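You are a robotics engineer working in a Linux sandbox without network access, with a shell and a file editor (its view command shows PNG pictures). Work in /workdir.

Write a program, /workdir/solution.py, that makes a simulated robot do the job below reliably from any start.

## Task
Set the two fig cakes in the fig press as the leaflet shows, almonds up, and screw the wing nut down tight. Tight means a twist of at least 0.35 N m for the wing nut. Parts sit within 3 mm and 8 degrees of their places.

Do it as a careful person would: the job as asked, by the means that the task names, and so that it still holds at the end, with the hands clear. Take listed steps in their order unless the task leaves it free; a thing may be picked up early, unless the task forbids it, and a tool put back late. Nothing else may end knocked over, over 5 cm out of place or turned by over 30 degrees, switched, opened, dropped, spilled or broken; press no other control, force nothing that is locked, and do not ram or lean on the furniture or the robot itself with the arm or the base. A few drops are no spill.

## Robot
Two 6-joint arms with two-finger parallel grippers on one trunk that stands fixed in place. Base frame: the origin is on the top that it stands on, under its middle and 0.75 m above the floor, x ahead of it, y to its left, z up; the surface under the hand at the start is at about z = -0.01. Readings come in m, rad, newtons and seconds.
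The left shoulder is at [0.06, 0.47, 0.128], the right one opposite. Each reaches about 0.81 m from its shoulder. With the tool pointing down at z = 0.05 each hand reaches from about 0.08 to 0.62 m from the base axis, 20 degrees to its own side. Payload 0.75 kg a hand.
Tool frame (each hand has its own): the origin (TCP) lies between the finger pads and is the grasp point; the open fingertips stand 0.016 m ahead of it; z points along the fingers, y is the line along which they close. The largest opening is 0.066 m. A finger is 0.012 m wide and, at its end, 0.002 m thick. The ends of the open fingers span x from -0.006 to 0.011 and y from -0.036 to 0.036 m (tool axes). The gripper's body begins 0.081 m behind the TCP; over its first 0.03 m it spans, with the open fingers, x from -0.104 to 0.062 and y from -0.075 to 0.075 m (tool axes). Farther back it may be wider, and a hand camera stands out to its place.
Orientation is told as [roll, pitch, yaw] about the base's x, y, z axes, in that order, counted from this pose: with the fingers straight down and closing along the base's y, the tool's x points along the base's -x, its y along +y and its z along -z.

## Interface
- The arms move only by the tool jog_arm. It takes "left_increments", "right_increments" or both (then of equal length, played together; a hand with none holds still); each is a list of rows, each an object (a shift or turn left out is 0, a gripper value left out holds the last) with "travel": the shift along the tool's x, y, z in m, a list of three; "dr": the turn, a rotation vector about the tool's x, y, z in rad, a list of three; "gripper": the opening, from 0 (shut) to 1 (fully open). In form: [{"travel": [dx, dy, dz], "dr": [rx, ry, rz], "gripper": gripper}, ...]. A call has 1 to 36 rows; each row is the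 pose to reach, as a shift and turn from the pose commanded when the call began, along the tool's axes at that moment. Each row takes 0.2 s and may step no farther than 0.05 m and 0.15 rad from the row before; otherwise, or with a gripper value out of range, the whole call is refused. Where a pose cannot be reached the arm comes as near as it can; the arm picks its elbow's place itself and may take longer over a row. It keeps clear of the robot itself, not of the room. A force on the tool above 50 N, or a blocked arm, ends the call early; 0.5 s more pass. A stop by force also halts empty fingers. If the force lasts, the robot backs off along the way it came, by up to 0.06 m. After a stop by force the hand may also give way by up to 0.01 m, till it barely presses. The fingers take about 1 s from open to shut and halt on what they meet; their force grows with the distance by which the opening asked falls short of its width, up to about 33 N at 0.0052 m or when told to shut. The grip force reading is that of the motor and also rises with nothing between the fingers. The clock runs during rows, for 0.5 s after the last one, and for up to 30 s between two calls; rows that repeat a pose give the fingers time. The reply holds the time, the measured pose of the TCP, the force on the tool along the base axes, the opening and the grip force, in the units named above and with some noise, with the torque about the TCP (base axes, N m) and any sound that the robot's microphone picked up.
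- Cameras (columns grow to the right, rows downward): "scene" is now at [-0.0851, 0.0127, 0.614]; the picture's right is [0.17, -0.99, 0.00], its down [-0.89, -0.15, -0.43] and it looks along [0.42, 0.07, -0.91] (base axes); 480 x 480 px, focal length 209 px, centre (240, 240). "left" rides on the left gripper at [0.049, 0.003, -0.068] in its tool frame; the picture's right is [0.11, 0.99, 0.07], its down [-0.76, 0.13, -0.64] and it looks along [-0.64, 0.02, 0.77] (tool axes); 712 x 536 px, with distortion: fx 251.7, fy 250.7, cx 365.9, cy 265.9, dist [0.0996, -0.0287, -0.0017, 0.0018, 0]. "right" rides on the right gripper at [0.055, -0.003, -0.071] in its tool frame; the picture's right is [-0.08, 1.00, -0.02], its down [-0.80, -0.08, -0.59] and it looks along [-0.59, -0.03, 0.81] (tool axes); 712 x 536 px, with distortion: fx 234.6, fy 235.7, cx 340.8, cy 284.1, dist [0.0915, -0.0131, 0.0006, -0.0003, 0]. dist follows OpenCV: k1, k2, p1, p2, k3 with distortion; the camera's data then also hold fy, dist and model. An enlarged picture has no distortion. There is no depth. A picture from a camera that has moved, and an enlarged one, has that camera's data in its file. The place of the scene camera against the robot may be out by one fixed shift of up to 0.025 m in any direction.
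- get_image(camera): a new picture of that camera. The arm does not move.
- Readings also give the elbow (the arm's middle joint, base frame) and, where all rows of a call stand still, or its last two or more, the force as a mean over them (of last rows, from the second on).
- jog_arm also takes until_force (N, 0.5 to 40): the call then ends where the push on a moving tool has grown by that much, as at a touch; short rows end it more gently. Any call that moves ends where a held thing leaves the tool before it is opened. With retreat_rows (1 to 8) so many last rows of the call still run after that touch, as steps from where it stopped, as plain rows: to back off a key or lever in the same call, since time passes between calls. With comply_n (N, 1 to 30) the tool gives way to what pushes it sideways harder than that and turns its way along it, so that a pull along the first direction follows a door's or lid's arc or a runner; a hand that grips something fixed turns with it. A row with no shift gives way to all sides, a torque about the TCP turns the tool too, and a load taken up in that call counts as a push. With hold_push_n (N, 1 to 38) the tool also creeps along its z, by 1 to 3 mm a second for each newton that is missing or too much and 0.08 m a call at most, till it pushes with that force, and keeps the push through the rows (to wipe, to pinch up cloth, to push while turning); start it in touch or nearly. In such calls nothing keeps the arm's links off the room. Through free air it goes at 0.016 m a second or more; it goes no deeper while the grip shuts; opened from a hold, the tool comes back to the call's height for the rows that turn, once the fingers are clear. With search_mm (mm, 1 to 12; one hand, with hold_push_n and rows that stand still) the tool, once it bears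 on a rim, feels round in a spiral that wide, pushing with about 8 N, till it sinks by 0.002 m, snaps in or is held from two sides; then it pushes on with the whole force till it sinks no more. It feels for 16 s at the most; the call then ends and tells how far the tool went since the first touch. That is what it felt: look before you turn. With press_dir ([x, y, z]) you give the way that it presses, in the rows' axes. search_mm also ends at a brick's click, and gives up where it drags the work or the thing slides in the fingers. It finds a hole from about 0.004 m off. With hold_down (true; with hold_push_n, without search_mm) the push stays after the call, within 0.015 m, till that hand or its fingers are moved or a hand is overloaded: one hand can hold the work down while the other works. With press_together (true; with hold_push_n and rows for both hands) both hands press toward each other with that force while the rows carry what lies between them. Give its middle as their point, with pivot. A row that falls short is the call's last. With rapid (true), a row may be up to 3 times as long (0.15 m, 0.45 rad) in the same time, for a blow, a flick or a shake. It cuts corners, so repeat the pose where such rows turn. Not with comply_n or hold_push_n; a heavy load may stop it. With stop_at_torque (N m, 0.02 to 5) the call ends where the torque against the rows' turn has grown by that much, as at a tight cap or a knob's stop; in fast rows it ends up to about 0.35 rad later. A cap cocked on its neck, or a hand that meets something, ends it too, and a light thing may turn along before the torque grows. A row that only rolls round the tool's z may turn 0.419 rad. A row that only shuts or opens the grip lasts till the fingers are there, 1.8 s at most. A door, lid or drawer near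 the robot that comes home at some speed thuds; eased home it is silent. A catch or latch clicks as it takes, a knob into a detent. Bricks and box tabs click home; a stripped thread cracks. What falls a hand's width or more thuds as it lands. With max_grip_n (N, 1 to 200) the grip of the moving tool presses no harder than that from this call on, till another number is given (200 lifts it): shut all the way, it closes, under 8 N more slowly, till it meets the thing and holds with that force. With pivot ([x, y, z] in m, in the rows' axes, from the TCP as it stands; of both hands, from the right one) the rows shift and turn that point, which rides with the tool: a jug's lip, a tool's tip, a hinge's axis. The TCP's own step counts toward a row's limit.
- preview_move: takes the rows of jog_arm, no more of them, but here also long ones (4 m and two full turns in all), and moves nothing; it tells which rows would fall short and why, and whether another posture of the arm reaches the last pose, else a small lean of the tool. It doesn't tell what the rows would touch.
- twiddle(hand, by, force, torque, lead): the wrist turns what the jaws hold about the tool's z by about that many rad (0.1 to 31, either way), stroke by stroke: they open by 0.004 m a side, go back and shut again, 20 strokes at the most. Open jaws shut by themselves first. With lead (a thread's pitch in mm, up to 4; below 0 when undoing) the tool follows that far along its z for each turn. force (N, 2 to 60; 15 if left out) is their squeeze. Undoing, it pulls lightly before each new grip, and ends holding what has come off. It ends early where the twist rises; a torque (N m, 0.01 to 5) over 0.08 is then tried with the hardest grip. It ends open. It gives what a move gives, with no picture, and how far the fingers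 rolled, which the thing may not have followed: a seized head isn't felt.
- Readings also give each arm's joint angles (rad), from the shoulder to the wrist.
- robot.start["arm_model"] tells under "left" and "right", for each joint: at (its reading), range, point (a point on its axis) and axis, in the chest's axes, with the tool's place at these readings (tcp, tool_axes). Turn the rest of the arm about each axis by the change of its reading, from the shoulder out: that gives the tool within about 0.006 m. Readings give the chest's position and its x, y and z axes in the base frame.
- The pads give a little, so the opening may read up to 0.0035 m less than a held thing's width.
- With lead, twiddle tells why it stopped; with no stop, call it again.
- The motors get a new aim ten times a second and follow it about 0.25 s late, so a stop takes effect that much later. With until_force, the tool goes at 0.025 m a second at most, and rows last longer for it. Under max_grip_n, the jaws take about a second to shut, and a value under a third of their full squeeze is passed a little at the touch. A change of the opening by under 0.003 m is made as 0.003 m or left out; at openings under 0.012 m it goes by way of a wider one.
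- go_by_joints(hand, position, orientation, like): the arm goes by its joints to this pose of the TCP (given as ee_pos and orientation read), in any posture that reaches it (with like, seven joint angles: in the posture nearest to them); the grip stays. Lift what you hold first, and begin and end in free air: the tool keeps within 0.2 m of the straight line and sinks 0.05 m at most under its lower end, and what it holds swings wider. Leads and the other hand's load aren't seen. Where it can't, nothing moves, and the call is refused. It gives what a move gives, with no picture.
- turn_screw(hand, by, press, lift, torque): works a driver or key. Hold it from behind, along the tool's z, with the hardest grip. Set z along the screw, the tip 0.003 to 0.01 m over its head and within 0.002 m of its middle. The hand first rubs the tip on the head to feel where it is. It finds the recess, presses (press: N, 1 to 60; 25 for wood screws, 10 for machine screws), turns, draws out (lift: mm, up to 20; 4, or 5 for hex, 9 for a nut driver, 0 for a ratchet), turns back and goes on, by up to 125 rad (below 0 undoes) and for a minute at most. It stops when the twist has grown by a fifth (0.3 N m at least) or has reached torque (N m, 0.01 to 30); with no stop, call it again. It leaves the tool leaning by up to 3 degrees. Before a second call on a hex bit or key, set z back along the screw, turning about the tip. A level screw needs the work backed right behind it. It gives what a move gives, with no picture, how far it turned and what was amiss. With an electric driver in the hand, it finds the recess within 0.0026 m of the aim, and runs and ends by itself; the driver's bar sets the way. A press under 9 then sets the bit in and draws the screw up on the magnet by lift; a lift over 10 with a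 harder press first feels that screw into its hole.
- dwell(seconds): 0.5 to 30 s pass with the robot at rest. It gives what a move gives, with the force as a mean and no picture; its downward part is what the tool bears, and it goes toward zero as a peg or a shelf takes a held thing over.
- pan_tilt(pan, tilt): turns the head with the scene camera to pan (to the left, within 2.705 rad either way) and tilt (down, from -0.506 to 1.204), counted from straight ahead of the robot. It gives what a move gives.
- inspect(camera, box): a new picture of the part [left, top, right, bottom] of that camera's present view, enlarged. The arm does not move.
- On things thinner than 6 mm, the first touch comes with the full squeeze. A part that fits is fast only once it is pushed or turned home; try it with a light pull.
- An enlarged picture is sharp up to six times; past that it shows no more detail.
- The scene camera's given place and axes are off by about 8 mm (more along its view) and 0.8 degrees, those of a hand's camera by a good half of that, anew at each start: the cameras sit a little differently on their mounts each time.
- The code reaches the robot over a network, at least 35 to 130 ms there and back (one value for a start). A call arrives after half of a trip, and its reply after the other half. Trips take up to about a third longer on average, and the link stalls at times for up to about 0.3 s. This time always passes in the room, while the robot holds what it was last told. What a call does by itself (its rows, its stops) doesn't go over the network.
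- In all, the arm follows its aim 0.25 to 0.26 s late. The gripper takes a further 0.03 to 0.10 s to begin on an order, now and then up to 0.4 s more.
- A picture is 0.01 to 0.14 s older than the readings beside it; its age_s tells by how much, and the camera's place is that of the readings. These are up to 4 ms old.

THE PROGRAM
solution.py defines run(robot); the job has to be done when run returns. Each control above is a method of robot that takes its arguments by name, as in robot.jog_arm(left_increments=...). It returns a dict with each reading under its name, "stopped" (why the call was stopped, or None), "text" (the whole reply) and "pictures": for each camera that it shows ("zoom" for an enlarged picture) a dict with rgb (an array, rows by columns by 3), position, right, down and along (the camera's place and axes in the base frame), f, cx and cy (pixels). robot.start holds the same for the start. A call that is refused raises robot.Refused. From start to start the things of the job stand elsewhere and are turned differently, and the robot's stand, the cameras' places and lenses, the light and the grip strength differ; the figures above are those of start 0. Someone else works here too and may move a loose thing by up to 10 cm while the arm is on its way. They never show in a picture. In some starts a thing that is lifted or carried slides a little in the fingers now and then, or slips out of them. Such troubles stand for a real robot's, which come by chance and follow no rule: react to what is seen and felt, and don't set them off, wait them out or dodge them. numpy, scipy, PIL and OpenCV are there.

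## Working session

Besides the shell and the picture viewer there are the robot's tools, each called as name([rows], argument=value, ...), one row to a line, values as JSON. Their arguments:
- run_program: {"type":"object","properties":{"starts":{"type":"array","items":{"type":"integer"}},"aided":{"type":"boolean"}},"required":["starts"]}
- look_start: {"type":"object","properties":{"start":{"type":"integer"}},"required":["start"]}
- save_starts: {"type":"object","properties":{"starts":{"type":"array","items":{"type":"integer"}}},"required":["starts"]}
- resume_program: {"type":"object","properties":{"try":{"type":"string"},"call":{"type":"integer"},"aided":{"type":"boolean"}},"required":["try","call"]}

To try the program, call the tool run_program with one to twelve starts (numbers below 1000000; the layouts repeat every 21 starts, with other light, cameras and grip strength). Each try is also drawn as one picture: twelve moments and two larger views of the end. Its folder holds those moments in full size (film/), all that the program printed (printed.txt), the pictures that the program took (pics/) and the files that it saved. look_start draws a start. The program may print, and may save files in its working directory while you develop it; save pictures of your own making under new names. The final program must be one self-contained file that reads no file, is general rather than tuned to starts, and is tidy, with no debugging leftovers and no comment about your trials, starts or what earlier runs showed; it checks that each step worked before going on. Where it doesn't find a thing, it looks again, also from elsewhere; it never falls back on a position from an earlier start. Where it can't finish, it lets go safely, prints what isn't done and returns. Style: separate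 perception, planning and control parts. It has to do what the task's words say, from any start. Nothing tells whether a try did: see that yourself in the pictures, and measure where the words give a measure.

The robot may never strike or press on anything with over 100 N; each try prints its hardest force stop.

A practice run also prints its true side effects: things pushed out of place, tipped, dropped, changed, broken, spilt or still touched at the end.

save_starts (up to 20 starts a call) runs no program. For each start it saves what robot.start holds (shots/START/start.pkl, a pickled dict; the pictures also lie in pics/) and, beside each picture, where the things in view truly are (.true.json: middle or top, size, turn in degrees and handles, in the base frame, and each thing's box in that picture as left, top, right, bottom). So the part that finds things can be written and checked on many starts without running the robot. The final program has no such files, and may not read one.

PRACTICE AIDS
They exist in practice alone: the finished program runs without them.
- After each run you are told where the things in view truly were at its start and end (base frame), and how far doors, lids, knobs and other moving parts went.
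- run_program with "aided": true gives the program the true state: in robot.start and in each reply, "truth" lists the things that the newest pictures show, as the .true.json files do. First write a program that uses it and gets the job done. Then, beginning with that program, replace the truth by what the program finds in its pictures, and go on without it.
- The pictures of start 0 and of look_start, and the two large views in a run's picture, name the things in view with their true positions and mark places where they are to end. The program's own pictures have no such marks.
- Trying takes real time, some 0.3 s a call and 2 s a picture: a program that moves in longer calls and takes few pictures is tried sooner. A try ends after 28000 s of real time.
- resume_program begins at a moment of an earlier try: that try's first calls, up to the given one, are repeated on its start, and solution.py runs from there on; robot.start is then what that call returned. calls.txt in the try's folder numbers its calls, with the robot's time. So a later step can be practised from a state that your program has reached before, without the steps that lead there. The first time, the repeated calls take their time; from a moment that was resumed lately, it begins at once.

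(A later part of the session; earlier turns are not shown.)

```bash
cd /workdir && cat src/40_plan.py
```

```text
# ======================================================================================
# Planning
# ======================================================================================

def skin(solids, spacing):
    """Points, in m, along the edges and just under the faces of solids drawn in mm."""
    points = []
    for solid in solids:
        lines = [np.linspace(low, high, int((high - low) / spacing) + 2)
                 for low, high in zip(solid.corners.min(axis=0), solid.corners.max(axis=0))]
        grid = np.stack(np.meshgrid(*lines), axis=-1).reshape(-1, 3)
        points += [grid[np.abs(solid.distance(grid)) < 0.15 * spacing], solid.corners]
    return MM * np.vstack(points)


BODY_POINTS = skin(HAND_BODY + [HAND_CAMERA], 9)


def hand_points(width):
    lines = [line for finger in hand_shape(width)[:4] for line in finger.lines]
    tips = np.vstack([finger.corners[:4] for finger in hand_shape(width + 3 * MM)[:2]])
    return np.vstack([MM * tips, MM * dotted(lines, 7)[0], BODY_POINTS])


class Relief:
    """A height map of the table, against which the hand and its load are kept clear.

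    Ground far from everything that was seen counts as taken up by unknown things. The map is kept
    widened by several margins; in the last, which is for travel, the robot's body is swollen too.
    """

    CELL, CORNER, SHAPE = 2 * MM, np.array([-0.3, -0.85]), (600, 850)
    MARGINS = np.array([2, 5, 9, 14, 22]) * MM
    UNKNOWN_HEIGHT, KNOWN_BORDER, BODY_SWELL = 0.17, 0.12, 1.15

    def __init__(self, world, without=None):
        self.table = world.table
        hull = self.cells(world.ground())[:, ::-1].astype(np.int32)
        away = cv2.distanceTransform(cv2.fillConvexPoly(np.ones(self.SHAPE, np.uint8), hull, 0),
                                     cv2.DIST_L2, 3) * self.CELL
        self.heights = (world.table + self.UNKNOWN_HEIGHT * (away > self.KNOWN_BORDER)).astype(np.float32)
        for thing in world.things:
            if thing is not without:
                self._draw(thing)
        if without is not None:
            foot = without.corners()[:, 2].min()
            self.heights[np.abs(self.heights - foot) < 5 * MM] = foot
        self.widened = [self._widen(margin) for margin in self.MARGINS]
        for part in ROBOT_BODY:
            self._draw(replace(part, scale=self.BODY_SWELL))
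        self.widened.append(self._widen(self.MARGINS[-1]))

    def _widen(self, margin):
        size = 2 * round(margin / self.CELL) + 1
        return cv2.dilate(self.heights, cv2.getStructuringElement(cv2.MORPH_ELLIPSE, (size, size)))

    def cells(self, points):
        return np.clip((points[..., :2] - self.CORNER) / self.CELL + 0.5,
                       0, np.array(self.SHAPE) - 1).astype(int)

    def _draw(self, thing):
        for solid in thing.solids:
            cells = self.cells(thing.outward(solid.corners))
            part = tuple(slice(low, high + 1) for low, high in zip(cells.min(axis=0), cells.max(axis=0)))
            places = self.CORNER + self.CELL * np.mgrid[part].reshape(2, -1).T
            below = np.insert(places, 2, -0.2, axis=1)
            enter, leave = solid.span(thing.inward(below), thing.inward(below + UP), 0.0)
            tops = np.where(leave > enter, leave - 0.2, -1).reshape(self.heights[part].shape)
            self.heights[part] = np.maximum(self.heights[part], tops)

    def under(self, points, level=0):
        """The greatest height within one of the margins of each point."""
        return self.widened[level].take(self.cells(points) @ (self.SHAPE[1], 1))

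    def lifts(self, tools, points, levels=range(len(MARGINS))):
        """How far each tool pose has to rise to keep each margin; fingertips may come close."""
        spots = carry(tools, points)
        cells = self.cells(spots) @ (self.SHAPE[1], 1)
        share = np.clip((FINGER_TIP[-1] * MM - points[:, 2]) / 0.08, 0.02, 1)
        return np.array([(self.widened[level].take(cells) + self.MARGINS[level] * share
                          - spots[..., 2]).max(axis=-1) for level in levels])

    def travel_lift(self, tools, points, gap=18 * MM):
        spots = carry(tools, points)
        return (self.under(spots, -1) + gap - spots[..., 2]).max(axis=-1, initial=0)


@dataclass
class Hold:
    """Where the pads take a part (mm), along which of its axes they close, and on what width."""

    point: tuple
    axis: int
    width: float
    cost: float = 0.0


HOLDS = {
    "mould": [Hold((0, 0, 34), 0, 58.8)],
    "cake": [Hold((0, 0, 21), 0, 50), Hold((0, 0, 14), 0, 50, 1.5)],
    "follower": [Hold((0, 0, 35), 1, 39.8), Hold((0, 0, 28), 0, 30, 0.3)],
    "bar": [Hold((0, 0, 11), 1, 20), Hold((0, 0, 9), 2, 18, 1.0),
            *[Hold((x, 0, 11), 1, 20, 1.5) for x in 18 * SIDES]],
    "spring": [Hold((0, 0, 22), 0, 17.4), Hold((0, 0, 15), 0, 17.4, 1.0)],
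    "washer": [Hold((0, 0, 2), 0, 26), Hold((0, 0, 6.9), 0, 26, 0.5), Hold((0, 0, 8), 0, 26, 1.2)],
    "nut": [Hold((-2.5, 0, 9.5), 1, 20)],
}
PAD = np.array([2.5, 0, 10]) * MM
ALIKE_UPSIDE_DOWN = ("mould", "bar", "spring", "washer")


@dataclass
class Grasp:
    frame: np.ndarray
    width: float
    cost: float = 0.0

    @property
    def opening(self):
        return min(self.width + 12 * MM, OPENING)


@dataclass
class Seat:
    """Where a part is to go: its pose, the height over it at which the part first meets what
    guides it, and the greatest height from which it may be let go."""

    frame: np.ndarray
    entry: float = 0.0
    drop: float = 0.0
    plumb: bool = False

    def holds(self, thing):
        """Whether a part sits in the seat, as nearly as pictures can tell."""
        error = inverse(self.frame) @ thing.frame
        tilt = abs(wrap(tilt_of(error), np.pi * (1 if thing.kind in ALIKE_UPSIDE_DOWN else 2)))
        spin = abs(wrap(yaw_of(error), np.pi)) * (thing.kind in ("follower", "bar"))
        away = np.linalg.norm(thing.middle() - thing.at(self.frame).middle())
        return away < 4.5 * MM and tilt < 7 * DEG and spin < 6 * DEG


@dataclass
class Move:
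    cost: float
    hand: str = None
    grasp: Grasp = None
    seat: Seat = None


def grasps_of(thing):
    return [Grasp(pose(np.multiply(hold.point, thing.scale * MM),
                       closing[hold.axis] @ about(1, lean * DEG) @ TOOL_DOWN) @ pose(-PAD),
                  hold.width * thing.scale * MM, hold.cost)
            for closing in [(about(2, np.pi / 2), np.eye(3), about(0, np.pi / 2))]
            for hold in HOLDS[thing.kind] for lean in (*range(-40, 41, 10), *np.outer(
                SIDES, (50, 65, 80, 95, 110, 130, 145)).ravel())]


def twins(kind):
    """The motions, in a part's own frame, after which it fills the same space."""
    step = 180 if PERIODS[kind] == np.pi else 15
    turns = pose(rotation=about(2, np.arange(0, 360, step) * DEG))
    if kind not in ALIKE_UPSIDE_DOWN:
        return turns
    flip = pose((0, 0, SHAPES[kind][0].corners[:, 2].max() * MM), about(0, np.pi))
    return np.concatenate([turns, turns @ flip])


def reach_cost(kin, tools):
    """Grows as the arm is stretched out or nears a limit; infinite where it does not reach."""
    q = kin.solve(tools)
    spare = kin.spare(q)
    cost = 4 * np.maximum(1.1 - q[..., 2], 0) ** 2 + 8 * np.maximum(0.35 - spare, 0) ** 2
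    return np.where((spare > 0.08) & (q[..., 2] > 0.3) & (q[..., 4] > 0.3), cost, np.inf)


def body_cost(kin, tools, points):
    """Grows as the robot, by its own readings, takes the hand to come too near its body."""
    cost = np.zeros(len(tools))
    for part in ROBOT_BODY:
        if np.linalg.norm(tools[:, :3, 3] - part.position, axis=1).min() < 0.24:
            spots = carry(kin.flawless.tool(np.nan_to_num(kin.solve(tools))), points)
            cost += (np.maximum(16 * MM - part.distance(spots).min(axis=1), 0) / (3 * MM)) ** 2
    return cost


class Planner:
    """Chooses the hand, the grasp and, where one move will not do, a place to set a part down."""

    TIGHTNESS_COSTS = np.array([5.0, 2.2, 1.0, 0.35, 0.0])
    HOVER, RELAY_COST = 0.035, 2.0

    def __init__(self, world, arms, thing):
        self.world, self.arms, self.thing = world, arms, thing
        self.relief = Relief(world, without=thing)
        self.twins = twins(thing.kind)
        self.twins[:, :3, 3] *= thing.scale

    def rate(self, seat, grasp):
        """For a part at a seat: the tool's poses, and each hand's costs for them."""
        tools = seat.frame @ self.twins @ grasp.frame
        lean = np.arccos(np.clip(-tools[:, 2, 2], -1, 1))
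        cost = np.where(lean < (8 if seat.plumb else 62) * DEG, (lean / (32 * DEG)) ** 2, np.inf)
        for failed in self.world.failed_grips:
            cost += 3 * (np.linalg.norm((tools - failed)[:, :3] * (0.03, 0.03, 0.03, 1), axis=(1, 2)) < 0.016)
        costs = np.array([cost + np.maximum(reach_cost(kin, tools),
                                            reach_cost(kin, raised(tools, seat.entry + self.HOVER)))
                          + 0.02 * np.abs(np.nan_to_num(kin.solve(tools)[:, 5]))
                          for kin in map(self.arms.get, HANDS)])
        some = np.isfinite(costs).any(axis=0)
        if some.any():
            points = hand_points(grasp.opening)
            lifts = np.maximum(self.relief.lifts(tools[some], points), 0)
            options = np.where(lifts <= seat.drop, self.TIGHTNESS_COSTS[:, None] + 20 * lifts, np.inf)
            costs[:, some] += options.min(axis=0) + [body_cost(self.arms[hand], tools[some], points[::5])
                                                     for hand in HANDS]
            tools[some] = raised(tools[some], np.choose(options.argmin(axis=0), lifts))
        return tools, costs

    def best_tool(self, hand, seat, grasp):
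        """The best pose of a hand to leave the part at a seat."""
        tools, costs = self.rate(seat, grasp)
        costs = costs[HANDS.index(hand)]
        if np.isinf(costs.min()):
            raise Trouble(f"the {self.thing.kind} cannot be set down as it is held")
        return tools[costs.argmin()]

    def _table(self, seat, grasps):
        """Costs by grasp, hand and twin."""
        return np.array([self.rate(seat, grasp)[1] + grasp.cost / 2 for grasp in grasps])

    def _best(self, grasps, taking, putting, seat):
        costs = taking.min(axis=2) + putting.min(axis=2)
        index, hand = np.unravel_index(costs.argmin(), costs.shape)
        twin = self.twins[taking[index, hand].argmin()]
        return Move(costs.min(), HANDS[hand], replace(grasps[index], frame=twin @ grasps[index].frame), seat)

    def _free_places(self, rotation, near, count):
        """Free places on the bare table, by how near they are to the farthest of some points."""
        model = self.world.resting(self.thing.kind, rotation)
        round_ = PERIODS[model.kind] != np.pi and abs(rotation[2, 2]) > 0.99
        yaws = np.arange(0, 1 if round_ else 180 if rotation[2, 2] > 0.99 else 360, 20) * DEG
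        spots = np.mgrid[0.06:0.5:0.012, -0.3:0.3:0.012, 0:1].reshape(3, -1).T
        frames = (pose(spots[:, None], about(2, yaws)) @ model.frame).reshape(-1, 4, 4)
        outline = carry(frames, skin(model.solids, 12)[::2] * model.scale)
        crowded = [self.relief.under(outline, level).max(axis=1) > self.world.table + 5.5 * MM
                   for level in (2, 4)]
        far = np.linalg.norm(frames[:, None, :2, 3] - np.array(near)[:, :2], axis=-1).max(axis=1)
        far = np.where(crowded[0], np.inf, far + 0.03 * crowded[1])
        for _ in range(count):
            best = frames[far.argmin()]
            if np.isfinite(far.min()):
                yield Seat(best, drop=7 * MM if model.kind == "washer" else 1 * MM)
            far[np.linalg.norm((frames - best)[:, :3] * (0.03, 0.03, 0.03, 1), axis=(1, 2)) < 0.025] = np.inf

    def place_near(self, hand, tool, grasp):
        """A free place at which a hand can leave the part as it holds it."""
        options = [(self.rate(place, grasp)[1][HANDS.index(hand)].min() + 3 * number, place)
                   for number, rotation in enumerate(rests(self.thing.kind)[:2])
                   for near in ([tool[:3, 3]], [tool[:3, 3], self.arms[hand].shoulder])
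                   for place in self._free_places(rotation, near, 25)]
        cost, place = min(options, key=lambda option: option[0], default=(np.inf, None))
        if np.isinf(cost):
            raise Trouble(f"there is no free place for the {self.thing.kind}")
        return place

    def open_ground(self, hand):
        """An upright pose of a hand, just over the table, as far from everything as can be."""
        room = cv2.distanceTransform((self.relief.heights < self.world.table + MM).astype(np.uint8), cv2.DIST_L2, 3)
        spots = np.mgrid[0.1:0.45:0.01, -0.45:0.45:0.01, 0:1].reshape(3, -1).T
        tools = pose(spots + (self.world.table + 22 * MM) * UP, TOOL_DOWN)
        costs = reach_cost(self.arms[hand], tools) - room[tuple(self.relief.cells(spots).T)]
        return tools[costs.argmin()]

    def next_move(self, seat, hands=HANDS):
        """The best move of the part to its seat, or else toward it, by one of some hands."""
        grasps = grasps_of(self.thing)
        taking = self._table(Seat(self.thing.frame), grasps)
        taking[:, [hand not in hands for hand in HANDS]] = np.inf
        putting = self._table(seat, grasps)
        moves = [self._best(grasps, taking, putting, seat)]
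        if moves[0].cost > taking.min() + putting.min() + self.RELAY_COST:
            tilt = min(map(tilt_of, self.thing.frame @ self.twins))
            shoulders = [kin.shoulder for kin in self.arms.values()]
            for rotation in rests(self.thing.kind)[:1 if tilt < 2.4 else 2]:
                places = [*self._free_places(rotation, shoulders, 24),
                          *self._free_places(rotation, [self.thing.position], 12 * (tilt > 0.5))]
                for place in places:
                    there = self._table(place, grasps)
                    move = self._best(grasps, taking, there, place)
                    if place.drop > 1 * MM:
                        there = self._table(Seat(place.frame), grasps)
                    onward = self._best(grasps, there, putting, None).cost
                    move.cost += self.RELAY_COST + (min(onward, 15) if tilt > 0.5 else onward)
                    moves.append(move)
        best = min(moves, key=lambda move: move.cost)
        if np.isinf(best.cost):
            raise Trouble(f"there is no way to move the {self.thing.kind}")
        return best


def route(kin, start, target, relief, points):
    """Joint angles along which the hand and its load pass clear of everything to a pose,
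    or to the lowest clear place over it."""
    shares = np.linspace(0, 1, 41)
    direct = kin.tool(start + shares[:, None] * (kin.solve(target) - start))
    outward = unit((direct[:, :3, 3] - kin.shoulder) * LEVEL)
    best, least = None, np.inf
    for bulge in (0, -0.04, -0.09, -0.15, -0.22, 0.05, 0.1) if not np.isnan(direct).any() else ():
        tools = shifted(direct, bulge * np.sin(np.pi * shares)[:, None] * outward)
        lifts = relief.travel_lift(tools, points)
        along = np.cumsum(np.linalg.norm(np.diff(tools[:, :3, 3], axis=0, prepend=tools[:1, :3, 3]), axis=1)
                          + 1 * MM)
        lifts = np.max(lifts - 1.2 * np.maximum(np.abs(along - along[:, None]) - 0.01, 0), axis=1)
        last = relief.travel_lift(target, points)
        tools = np.concatenate([raised(tools[0], np.linspace(0, lifts[0], 5)), raised(tools, lifts),
                                raised(target, np.linspace(lifts[-1], last, 5))])
        path = kin.solve(tools)
        length = np.linalg.norm(np.diff(tools[:, :3, 3], axis=0) * (1, 1, 2), axis=1).sum()
        if kin.spare(path).min() > 0.02 and path[:, 2].min() > 0.2 and length < least:
            best, least = path[1:], length
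    if best is None:
        raise Trouble("there is no clear way for the arm")
    return best


def viewpoints(kin, tool, camera, thing, riders, others, relief, points):
    """Two clear poses near a tool pose from which its camera sees a thing well, at an angle.

    The camera is given in the tool's frame, as are the riders: the hand and its load.
    """
    tools = shifted(tool, np.mgrid[-0.075:0.08:0.025, -0.075:0.08:0.025, 0:1].reshape(3, -1).T)
    tools = raised(tools, relief.travel_lift(tools, points))
    tools = tools[np.isfinite(reach_cost(kin, tools))]
    if len(tools) < 2:
        raise Trouble(f"there is no place from which to look at the {thing.kind}")
    eyes, scores = (tools @ camera.frame)[:, :3, 3], []
    for option, eye in zip(tools, eyes):
        outline = thing.outline(eye, thing.radius() / MM / 6)[0]
        local = carry(inverse(option), outline)
        pixels, seen = camera.project(local)
        seen &= np.all((pixels > 25) & (pixels < camera.size - 25), axis=1)
        for rider in riders:
            seen &= ~rider.hides(local, camera.eye, 4.0)
        for other in others:
            seen &= ~other.hides(outline, eye)
        detour = np.linalg.norm((option - tool)[:2, 3])
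        scores.append(seen.mean() ** 2 / (np.linalg.norm(eye - thing.middle()) + 0.5 * detour))
    sights = unit(eyes - thing.middle())
    angles = np.minimum(np.linalg.norm(sights - sights[:, None], axis=-1), 0.45)
    pair = np.unravel_index(np.argmax(np.outer(scores, scores) * angles), angles.shape)
    return sorted(tools[list(pair)], key=lambda option: -np.linalg.norm((option - tool)[:3, 3]))
```

```bash
cd /workdir && cat src/55_cameras.py src/60_skills.py src/80_job.py
```

```text
# ======================================================================================
# Control: taking pictures
# ======================================================================================

class Cameras:
    """Takes pictures and, once there is a calibration, gives them their cameras' true poses."""

    TILE = 100

    def __init__(self, robot):
        self.robot = robot
        self.calibration = None
        self.lenses = {}

    def picture(self, camera):
        self.lenses[camera] = self.robot.get_image(camera=camera)["pictures"][camera]
        return View(self.lenses[camera])

    def _enlarged(self, camera, box):
        return View(self.robot.inspect(camera=camera, box=[int(edge) for edge in box])["pictures"]["zoom"])

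    def scene_tiles(self, area):
        """Enlarged pictures of the scene camera that together cover an area of the table."""
        whole = View(self.lenses["scene"], self.calibration and self.calibration.scene_camera)
        pixels = whole.project(np.array(list(itertools.product(*np.transpose(area), (-0.01, 0.04)))))[0]
        low, high = np.maximum(pixels.min(axis=0), 0), np.minimum(pixels.max(axis=0), whole.size)
        starts = [np.linspace(a, b - self.TILE, int((b - a - 6) // (self.TILE - 6)) + 1)
                  for a, b in zip(low, high)]
        corners = np.clip(list(itertools.product(*starts)), 0, whole.size - self.TILE).astype(int)
        ground = whole.project(np.mgrid[(*(slice(a, b, 30j) for a, b in np.transpose(area)),
                                         slice(-0.01, 0.04, 2j))].reshape(3, -1).T)[0]
        tiles = [self._enlarged("scene", [*corner, *corner + self.TILE]) for corner in corners
                 if np.all((ground > corner) & (ground < corner + self.TILE), axis=1).any()]
        return self.from_scene(tiles)

    def from_scene(self, views):
        for view in views if self.calibration else ():
            view.frame = self.calibration.scene_camera
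        return views

    def on_hand(self, hand):
        """A hand's camera, in the tool's frame."""
        return View(self.lenses[hand], self.calibration.mount(hand))

    def _by_hand(self, hand, box):
        view = self._enlarged(hand, box)
        view.frame = self.calibration.hand_camera(hand, self.calibration.angles_at(hand, view))
        return view

    def hand_tiles(self, arm):
        """Enlarged pictures that together cover what an arm's camera sees."""
        arm.rest()
        size = self.on_hand(arm.hand).size
        return [self._by_hand(arm.hand, [*size * corner, *size * np.add(corner, 0.36)])
                for corner in itertools.product((0, 0.32, 0.64), repeat=2)]

    def close_up(self, arm, points, border):
        """An enlarged picture, by an arm's camera, of some points and a border around them."""
        arm.rest()
        camera = self.on_hand(arm.hand)
        around = border * np.vstack([camera.frame[:3, :2].T, -camera.frame[:3, :2].T])
        pixels = camera.project((carry(inverse(arm.tool), points)[:, None] + around).reshape(-1, 3))[0]
        low, high = np.clip([pixels.min(axis=0), pixels.max(axis=0)], 0, camera.size)
        half = camera.size * max(np.max((high - low) / camera.size), 1 / 6) / 2
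        middle = np.clip((low + high) / 2, half, camera.size - half)
        return self._by_hand(arm.hand, [*middle - half, *middle + half])


# ======================================================================================
# Control: looking at, taking and leaving parts
# ======================================================================================

GRIP_FORCES = {"mould": 25, "cake": 4.5, "follower": 25, "bar": 200, "spring": 20, "washer": 20, "nut": 25}


class Worker:
    """Both arms, the cameras and what is known of the table."""

    def __init__(self, robot):
        self.arms = {hand: Arm(robot, hand) for hand in HANDS}
        self.cameras = Cameras(robot)
        self.world = None

    def planner(self, thing):
        return Planner(self.world, {hand: arm.kin for hand, arm in self.arms.items()}, thing)

    def park(self, arm):
        if arm.parked:
            return
        home = pose(arm.kin.shoulder * LEVEL + (0.18, 0, 0.33), TOOL_DOWN)
        if self.world:
            self.travel(arm, home)
        else:
            out = (arm.tool[:3, 3] - arm.kin.shoulder) * LEVEL
            back = min(0.3 - np.linalg.norm(out), 0) * unit(out)
            arm.slide(raised(shifted(arm.tool, back), 0.33 - arm.tool[2, 3]), pace=0.03)
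        arm.jump(home)
        arm.parked = True

    def take_turn(self, hand):
        """Gets the other arm out of the way."""
        for arm in self.arms.values():
            if arm.hand != hand:
                self.park(arm)
        return self.arms[hand]

    def travel(self, arm, tool, relief=None):
        arm.wrist_trim[:], arm.height_trim = 0, max(arm.height_trim, 0)
        arm.follow(route(arm.kin, arm.wanted, tool, relief or Relief(self.world), arm.points()))

    def calibrate(self, tiles):
        calibration = Calibration({hand: arm.told for hand, arm in self.arms.items()}, tiles)
        for hand, arm in self.arms.items():
            arm.open_to(OPENING)
            shots = []
            for posture in CALIBRATION_POSTURES:
                arm.swing(lookout(arm.kin, *posture))
                arm.rest()
                shots.append((arm.angles, self.cameras.picture(hand)))
            self.park(arm)
            if calibration.add(hand, shots) < 5:
                raise Trouble(f"the {hand} hand's camera could not be calibrated")
        calibration.polish()
        self.cameras.calibration = calibration
        for hand, arm in self.arms.items():
            arm.kin = calibration.true_arm(hand)

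    def neighbours(self, thing):
        return [other for other in self.world.things if other is not thing and other.kind in (*HOLDS, "base")
                and np.linalg.norm(other.middle() - thing.middle()) < 0.2]

    @staticmethod
    def with_riders(arm, views):
        for view in views:
            view.riders = [rider.at(arm.tool @ rider.frame) for rider in arm.riders()]
        return views

    def glance(self, arm, thing, border=12 * MM):
        """A picture of a thing from where the hand is."""
        return self.with_riders(arm, [self.cameras.close_up(arm, thing.corners(), border)])[0]

    def look(self, arm, thing, tool, border=12 * MM):
        """Pictures of a thing from places near a tool pose."""
        relief, views = Relief(self.world), []
        for place in viewpoints(arm.kin, tool, self.cameras.on_hand(arm.hand), thing, arm.riders(),
                                self.neighbours(thing), relief, arm.points()):
            self.travel(arm, place, relief)
            views.append(self.glance(arm, thing, border))
        return views

    def refit(self, thing, views, doubt, known=None, may_lean=False):
        """The thing as pictures show it; a much wider doubt is tried too, and kept if it fits better.

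        Where the thing is only a guess at a known one, that one is given too.
        """
        others = self.neighbours(known or thing)
        found = fit(thing, views, doubt, others)
        if found.quality < 0.6:
            wide = np.vstack([2.5 * doubt, freedom(tilt=7 * DEG * may_lean)])
            strayed = fit(thing, views, wide, others)
            if strayed.quality > found.quality + 0.06:
                found = fit(strayed, views, wide / 3, others)
        latest = found if len(views) == 1 else fit(found, views[-1:], freedom(level=0.3 * MM), others, points=150)
        if found.quality < 0.33 or latest.quality < 0.25:
            raise Trouble(f"the {thing.kind} is not where it was expected")
        return found

    def recognise(self, thing, views, doubt, known=None):
        """Refits a part that may lean or, if it is a cake, lie the other way up."""
        found = self.refit(thing, views, doubt, known, may_lean=True)
        if thing.kind == "cake":
            found = self.refit(with_almonds(found, views), views, doubt / 2, known or thing)
        return found

    def locate(self, thing, views):
        """Finds a loose part exactly, in the pictures of the hand that is to take it."""
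        doubt = np.vstack([freedom(level=2 * MM, height=1 * MM, yaw=3 * DEG),
                           along_sight(thing, self.cameras.calibration.scene_camera, 4 * MM)])
        thing.frame = self.recognise(thing, views, doubt).frame
        if thing.corners()[:, 2].min() < self.world.table - 7 * MM:
            raise Trouble(f"the {thing.kind} does not lie as it seemed to")

    def see_load(self, arm):
        """Finds how the load sits in the fingers now."""
        view = self.cameras.close_up(arm, carry(arm.tool, arm.load.corners()), 10 * MM)
        squash = (arm.width / MM + 0.6) / (CAKE_WIDTH * arm.load.scale) if arm.load.kind == "cake" else 1.0
        view.frame = stretched(self.cameras.calibration.mount(arm.hand), np.array([1, min(squash, 1), 1]))
        view.riders = [Thing("hand", hand_shape(arm.width / min(squash, 1)), pose())]
        doubt = np.diag([1 * MM, 0.3 * MM, 0.6 * MM, 0.5 * DEG, 2 * DEG, 0.7 * DEG, 0])[:6]
        found = fit(arm.load, [view], doubt)
        slipped = fit(arm.load, [view], doubt * [[4], [1], [8], [2], [6], [2]])
        if slipped.quality > found.quality + 0.04:
            found = fit(slipped, [view], doubt)
        if found.quality < 0.42:
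            swivels = pose(PAD, about(1, np.arange(-75, 76, 15) * DEG)) @ pose(-PAD) @ arm.load.frame
            swivelled = fit(best_fit(map(arm.load.at, swivels), [view], 4 * doubt), [view], doubt)
            found = swivelled if swivelled.quality > found.quality + 0.08 else found
        if found.quality < 0.3:
            raise Trouble(f"the {found.kind} is not seen in the {arm.hand} hand")
        arm.load = found

    def take(self, arm, thing, grasp):
        tool = thing.frame @ grasp.frame
        over = thing.corners()[:, 2].max() - carry(tool, hand_points(grasp.opening))[:, 2].min()
        self.travel(arm, raised(tool, over + 15 * MM))
        thing.frame = self.refit(thing, [self.glance(arm, thing)], freedom(level=0.7 * MM)).frame
        tool = thing.frame @ grasp.frame
        arm.open_to(grasp.opening)
        try:
            arm.approach(tool, free=over + 3 * MM)
            arm.grip(GRIP_FORCES[thing.kind])
            if not 0.9 * grasp.width - 3.5 * MM < arm.width < grasp.width + 3 * MM:
                arm.open_to(grasp.opening)
                raise Trouble(f"the fingers did not close on the {thing.kind}")
        except Trouble:
            self.world.failed_grips.append(tool)
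            raise
        arm.hold(thing.at(shifted(inverse(arm.tool) @ thing.frame, (0, -(inverse(arm.tool) @ tool)[1, 3], 0))))
        self.world.loose.remove(thing)
        self.lift(arm, Seat(thing.frame))

    def lift(self, arm, origin):
        """Lifts the load a little; a cake, which is held gently, is put back if it has begun to slide out."""
        gripped = arm.load.middle()
        arm.rise(20 * MM)
        self.see_load(arm)
        if arm.load.kind == "cake" and (arm.load.middle() - gripped)[2] > 4.5 * MM:
            arm.press_down(raised(arm.goal, -self.fall(arm, arm.goal, origin)))
            self.let_go(arm)
            raise Trouble("the cake slid in the fingers")

    def back_out(self, arm):
        """Rises until the hand and its load are clear of everything."""
        arm.rest()
        lift = Relief(self.world).travel_lift(arm.goal, arm.points())
        if lift > 1 * MM:
            arm.rise(lift)

    def tool_for(self, arm, seat):
        """The tool's pose that leaves the load at a seat, or as near over it as the hand can come."""
        roomy = replace(seat, drop=seat.drop + 2 * MM)
        return self.planner(arm.load.at(seat.frame)).best_tool(arm.hand, roomy, arm.grasp())

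    @staticmethod
    def fall(arm, tool, seat):
        return arm.load.at(tool @ arm.load.frame).middle()[2] - arm.load.at(seat.frame).middle()[2]

    def let_go(self, arm):
        """Opens the fingers, and tells where the load then is."""
        thing = arm.load.at(arm.tool @ arm.load.frame)
        if arm.miss()[2] < -1.5 * MM:
            arm.height_trim -= arm.miss()[2] + 0.5 * MM
            arm.slide(arm.goal)
        arm.open_to(min(arm.width + 13 * MM, OPENING))
        self.world.loose.append(thing)
        arm.rise(25 * MM)
        return thing

    def set_down(self, arm, seat):
        """Leaves the load on the table."""
        self.travel(arm, raised(self.tool_for(arm, seat), 20 * MM))
        self.see_load(arm)
        tool = self.tool_for(arm, seat)
        self.travel(arm, raised(tool, 20 * MM))
        arm.approach(raised(tool, 5 * MM), free=3 * MM, within=2 * MM)
        fall, frame = self.fall(arm, tool, seat), tool @ arm.load.frame
        arm.press_down(raised(tool, -1.5 * MM * (fall < 0.5 * MM)), gentle=10 * MM)
        self.let_go(arm).frame = raised(frame, -fall)

    def put_away(self, arm):
        """Leaves the load on the table; by feel alone if it cannot be placed by sight."""
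        try:
            self.set_down(arm, self.planner(arm.load).place_near(arm.hand, arm.tool, arm.grasp()))
        except Trouble:
            self.back_out(arm)
        if arm.load:
            tool = self.planner(arm.load).open_ground(arm.hand)
            self.travel(arm, raised(tool, 0.1))
            arm.press_down(tool)
            arm.give_way()
            arm.open_to(OPENING)
            arm.rise(0.07)


# ======================================================================================
# The job
# ======================================================================================

class Job(Screwer):
    SETBACKS = 30

    def __init__(self, robot):
        super().__init__(robot)
        self.tight = False

    def open_places(self):
        """The places of the press that are still to be filled, in the leaflet's order."""
        return PLACES[max(len(self.world.press) - 1, 0):] if self.world else PLACES

    def loads(self):
        return [arm.load for arm in self.arms.values() if arm.load]

    def nearest_arm(self, point):
        return self.take_turn(min(HANDS, key=lambda hand: np.linalg.norm(self.arms[hand].kin.shoulder - point)))

    def prepare(self):
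        """Calibrates the arms and the cameras, and finds everything on the table."""
        self.withdraw()
        whole = self.cameras.picture("scene")
        tiles = self.cameras.scene_tiles(World.AREA)
        if not self.cameras.calibration:
            self.calibrate(tiles)
        self.cameras.from_scene([whole, *tiles])
        self.world, top = World(self.cameras.calibration.table), TopView(tiles, self.cameras.calibration.table)
        self.world.find_bystanders(whole)
        self.world.find_base(top)
        for view in self.other_views(lambda: not self.world.press):
            self.world.find_base(view)
        if not self.world.press:
            raise Trouble("the press was not found")
        self.world.survey(top)
        if self.world.missing():
            raise Trouble(f"the {self.world.missing()[0]} is not among the parts that are laid out")

    def recover(self):
        """Backs out and looks at everything anew."""
        self.withdraw()
        top = TopView(self.cameras.scene_tiles(World.AREA), self.world.table)
        self.world.keep_what_stands(top)
        self.world.find_strays(top, self.loads())
        for place in self.open_places()[:1]:
            if place.kind in self.world.missing() and not self.loads():
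                self.look_into(place)
        for arm in self.arms.values():
            arm.mishaps += 1
            if arm.load and (arm.mishaps > 1 or self.world.missing(self.loads())):
                self.put_away(arm)
        for view in self.other_views(lambda: self.world.missing(self.loads())):
            self.world.find_strays(view)

    def withdraw(self):
        for arm in self.arms.values():
            if self.world and not arm.parked:
                self.back_out(arm)
            self.park(arm)

    def look_into(self, place):
        """Looks whether a missing part has fallen into its place."""
        seat = place.seat(self.world.base)
        thing = self.world.resting(place.kind).at(seat.frame)
        arm = self.nearest_arm(thing.position)
        self.world.loose.append(thing)
        try:
            self.check(arm, thing, seat, overhead(arm.kin, thing.middle() + 0.06 * UP))
        except Trouble:
            if thing.frame is seat.frame:
                self.world.loose.remove(thing)

    def other_views(self, needed):
        """Looks over the table with the hands' cameras, which see behind things, while that is needed."""
        for (hand, arm), posture in itertools.product(self.arms.items(), LOOKOUTS):
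            if needed():
                self.travel(self.take_turn(hand), lookout(arm.kin, *posture))
                arm.open_to(OPENING)
                yield TopView(self.with_riders(arm, self.cameras.hand_tiles(arm)), self.world.table)

    def plan_move(self, thing, seat):
        """Chooses a hand, has it look closely at the part, and plans its move toward a seat."""
        try:
            move = self.planner(thing).next_move(seat)
            arm, tool, hands = self.take_turn(move.hand), thing.frame @ move.grasp.frame, [move.hand]
        except Trouble:
            arm = self.nearest_arm(thing.position)
            tool, hands = overhead(arm.kin, thing.middle()), HANDS
        arm.open_to(OPENING)
        views = self.look(arm, thing, raised(tool, 45 * MM), 20 * MM)
        try:
            self.locate(thing, views)
            return self.planner(thing).next_move(seat, hands)
        except Trouble:
            self.world.doubt(thing)
            raise

    def fill(self, place):
        """Brings a part into a place of the press; where one hand cannot, by way of the table."""
        for _ in range(5):
            for arm in self.arms.values():
                if arm.load:
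                    return self.insert(arm, place)
            seat = place.seat(self.world.base)
            thing = choose_part(self.world, place.kind, seat)
            move = self.plan_move(thing, seat)
            arm = self.take_turn(move.hand)
            self.take(arm, thing, move.grasp)
            if move.seat is not seat:
                self.set_down(arm, move.seat)
        raise Trouble(f"the {place.kind} does not get to the press")

    def finish(self):
        nut = self.world.press[-1]
        self.screw(self.nearest_arm(nut.position), nut)
        self.tight = True

    def advance(self, shaken):
        if not (self.world and self.world.press):
            self.prepare()
        elif shaken:
            self.recover()
        elif self.open_places():
            self.fill(self.open_places()[0])
        else:
            self.finish()

    def work(self):
        setbacks, shaken = 0, False
        while not self.tight and setbacks < self.SETBACKS:
            try:
                self.advance(shaken)
                shaken = False
            except Trouble as trouble:
                print(f"Setback: {trouble}.")
                setbacks, shaken = setbacks + 1, True

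    def leave(self):
        """Sets down what a hand still holds, gets the hands clear, and tells how the job stands."""
        try:
            self.withdraw()
            for arm in self.arms.values():
                if arm.load:
                    self.put_away(arm)
                    self.withdraw()
        except Trouble as trouble:
            print(f"The hands may not be clear: {trouble}.")
        for place in self.open_places():
            print(f"Not done: a {place.kind} is not in the press.")
        print("Done: the press is assembled and its nut is tight." if self.tight else "Not done: the nut is not tight.")


def run(robot):
    job = Job(robot)
    try:
        job.work()
    finally:
        job.leave()
```

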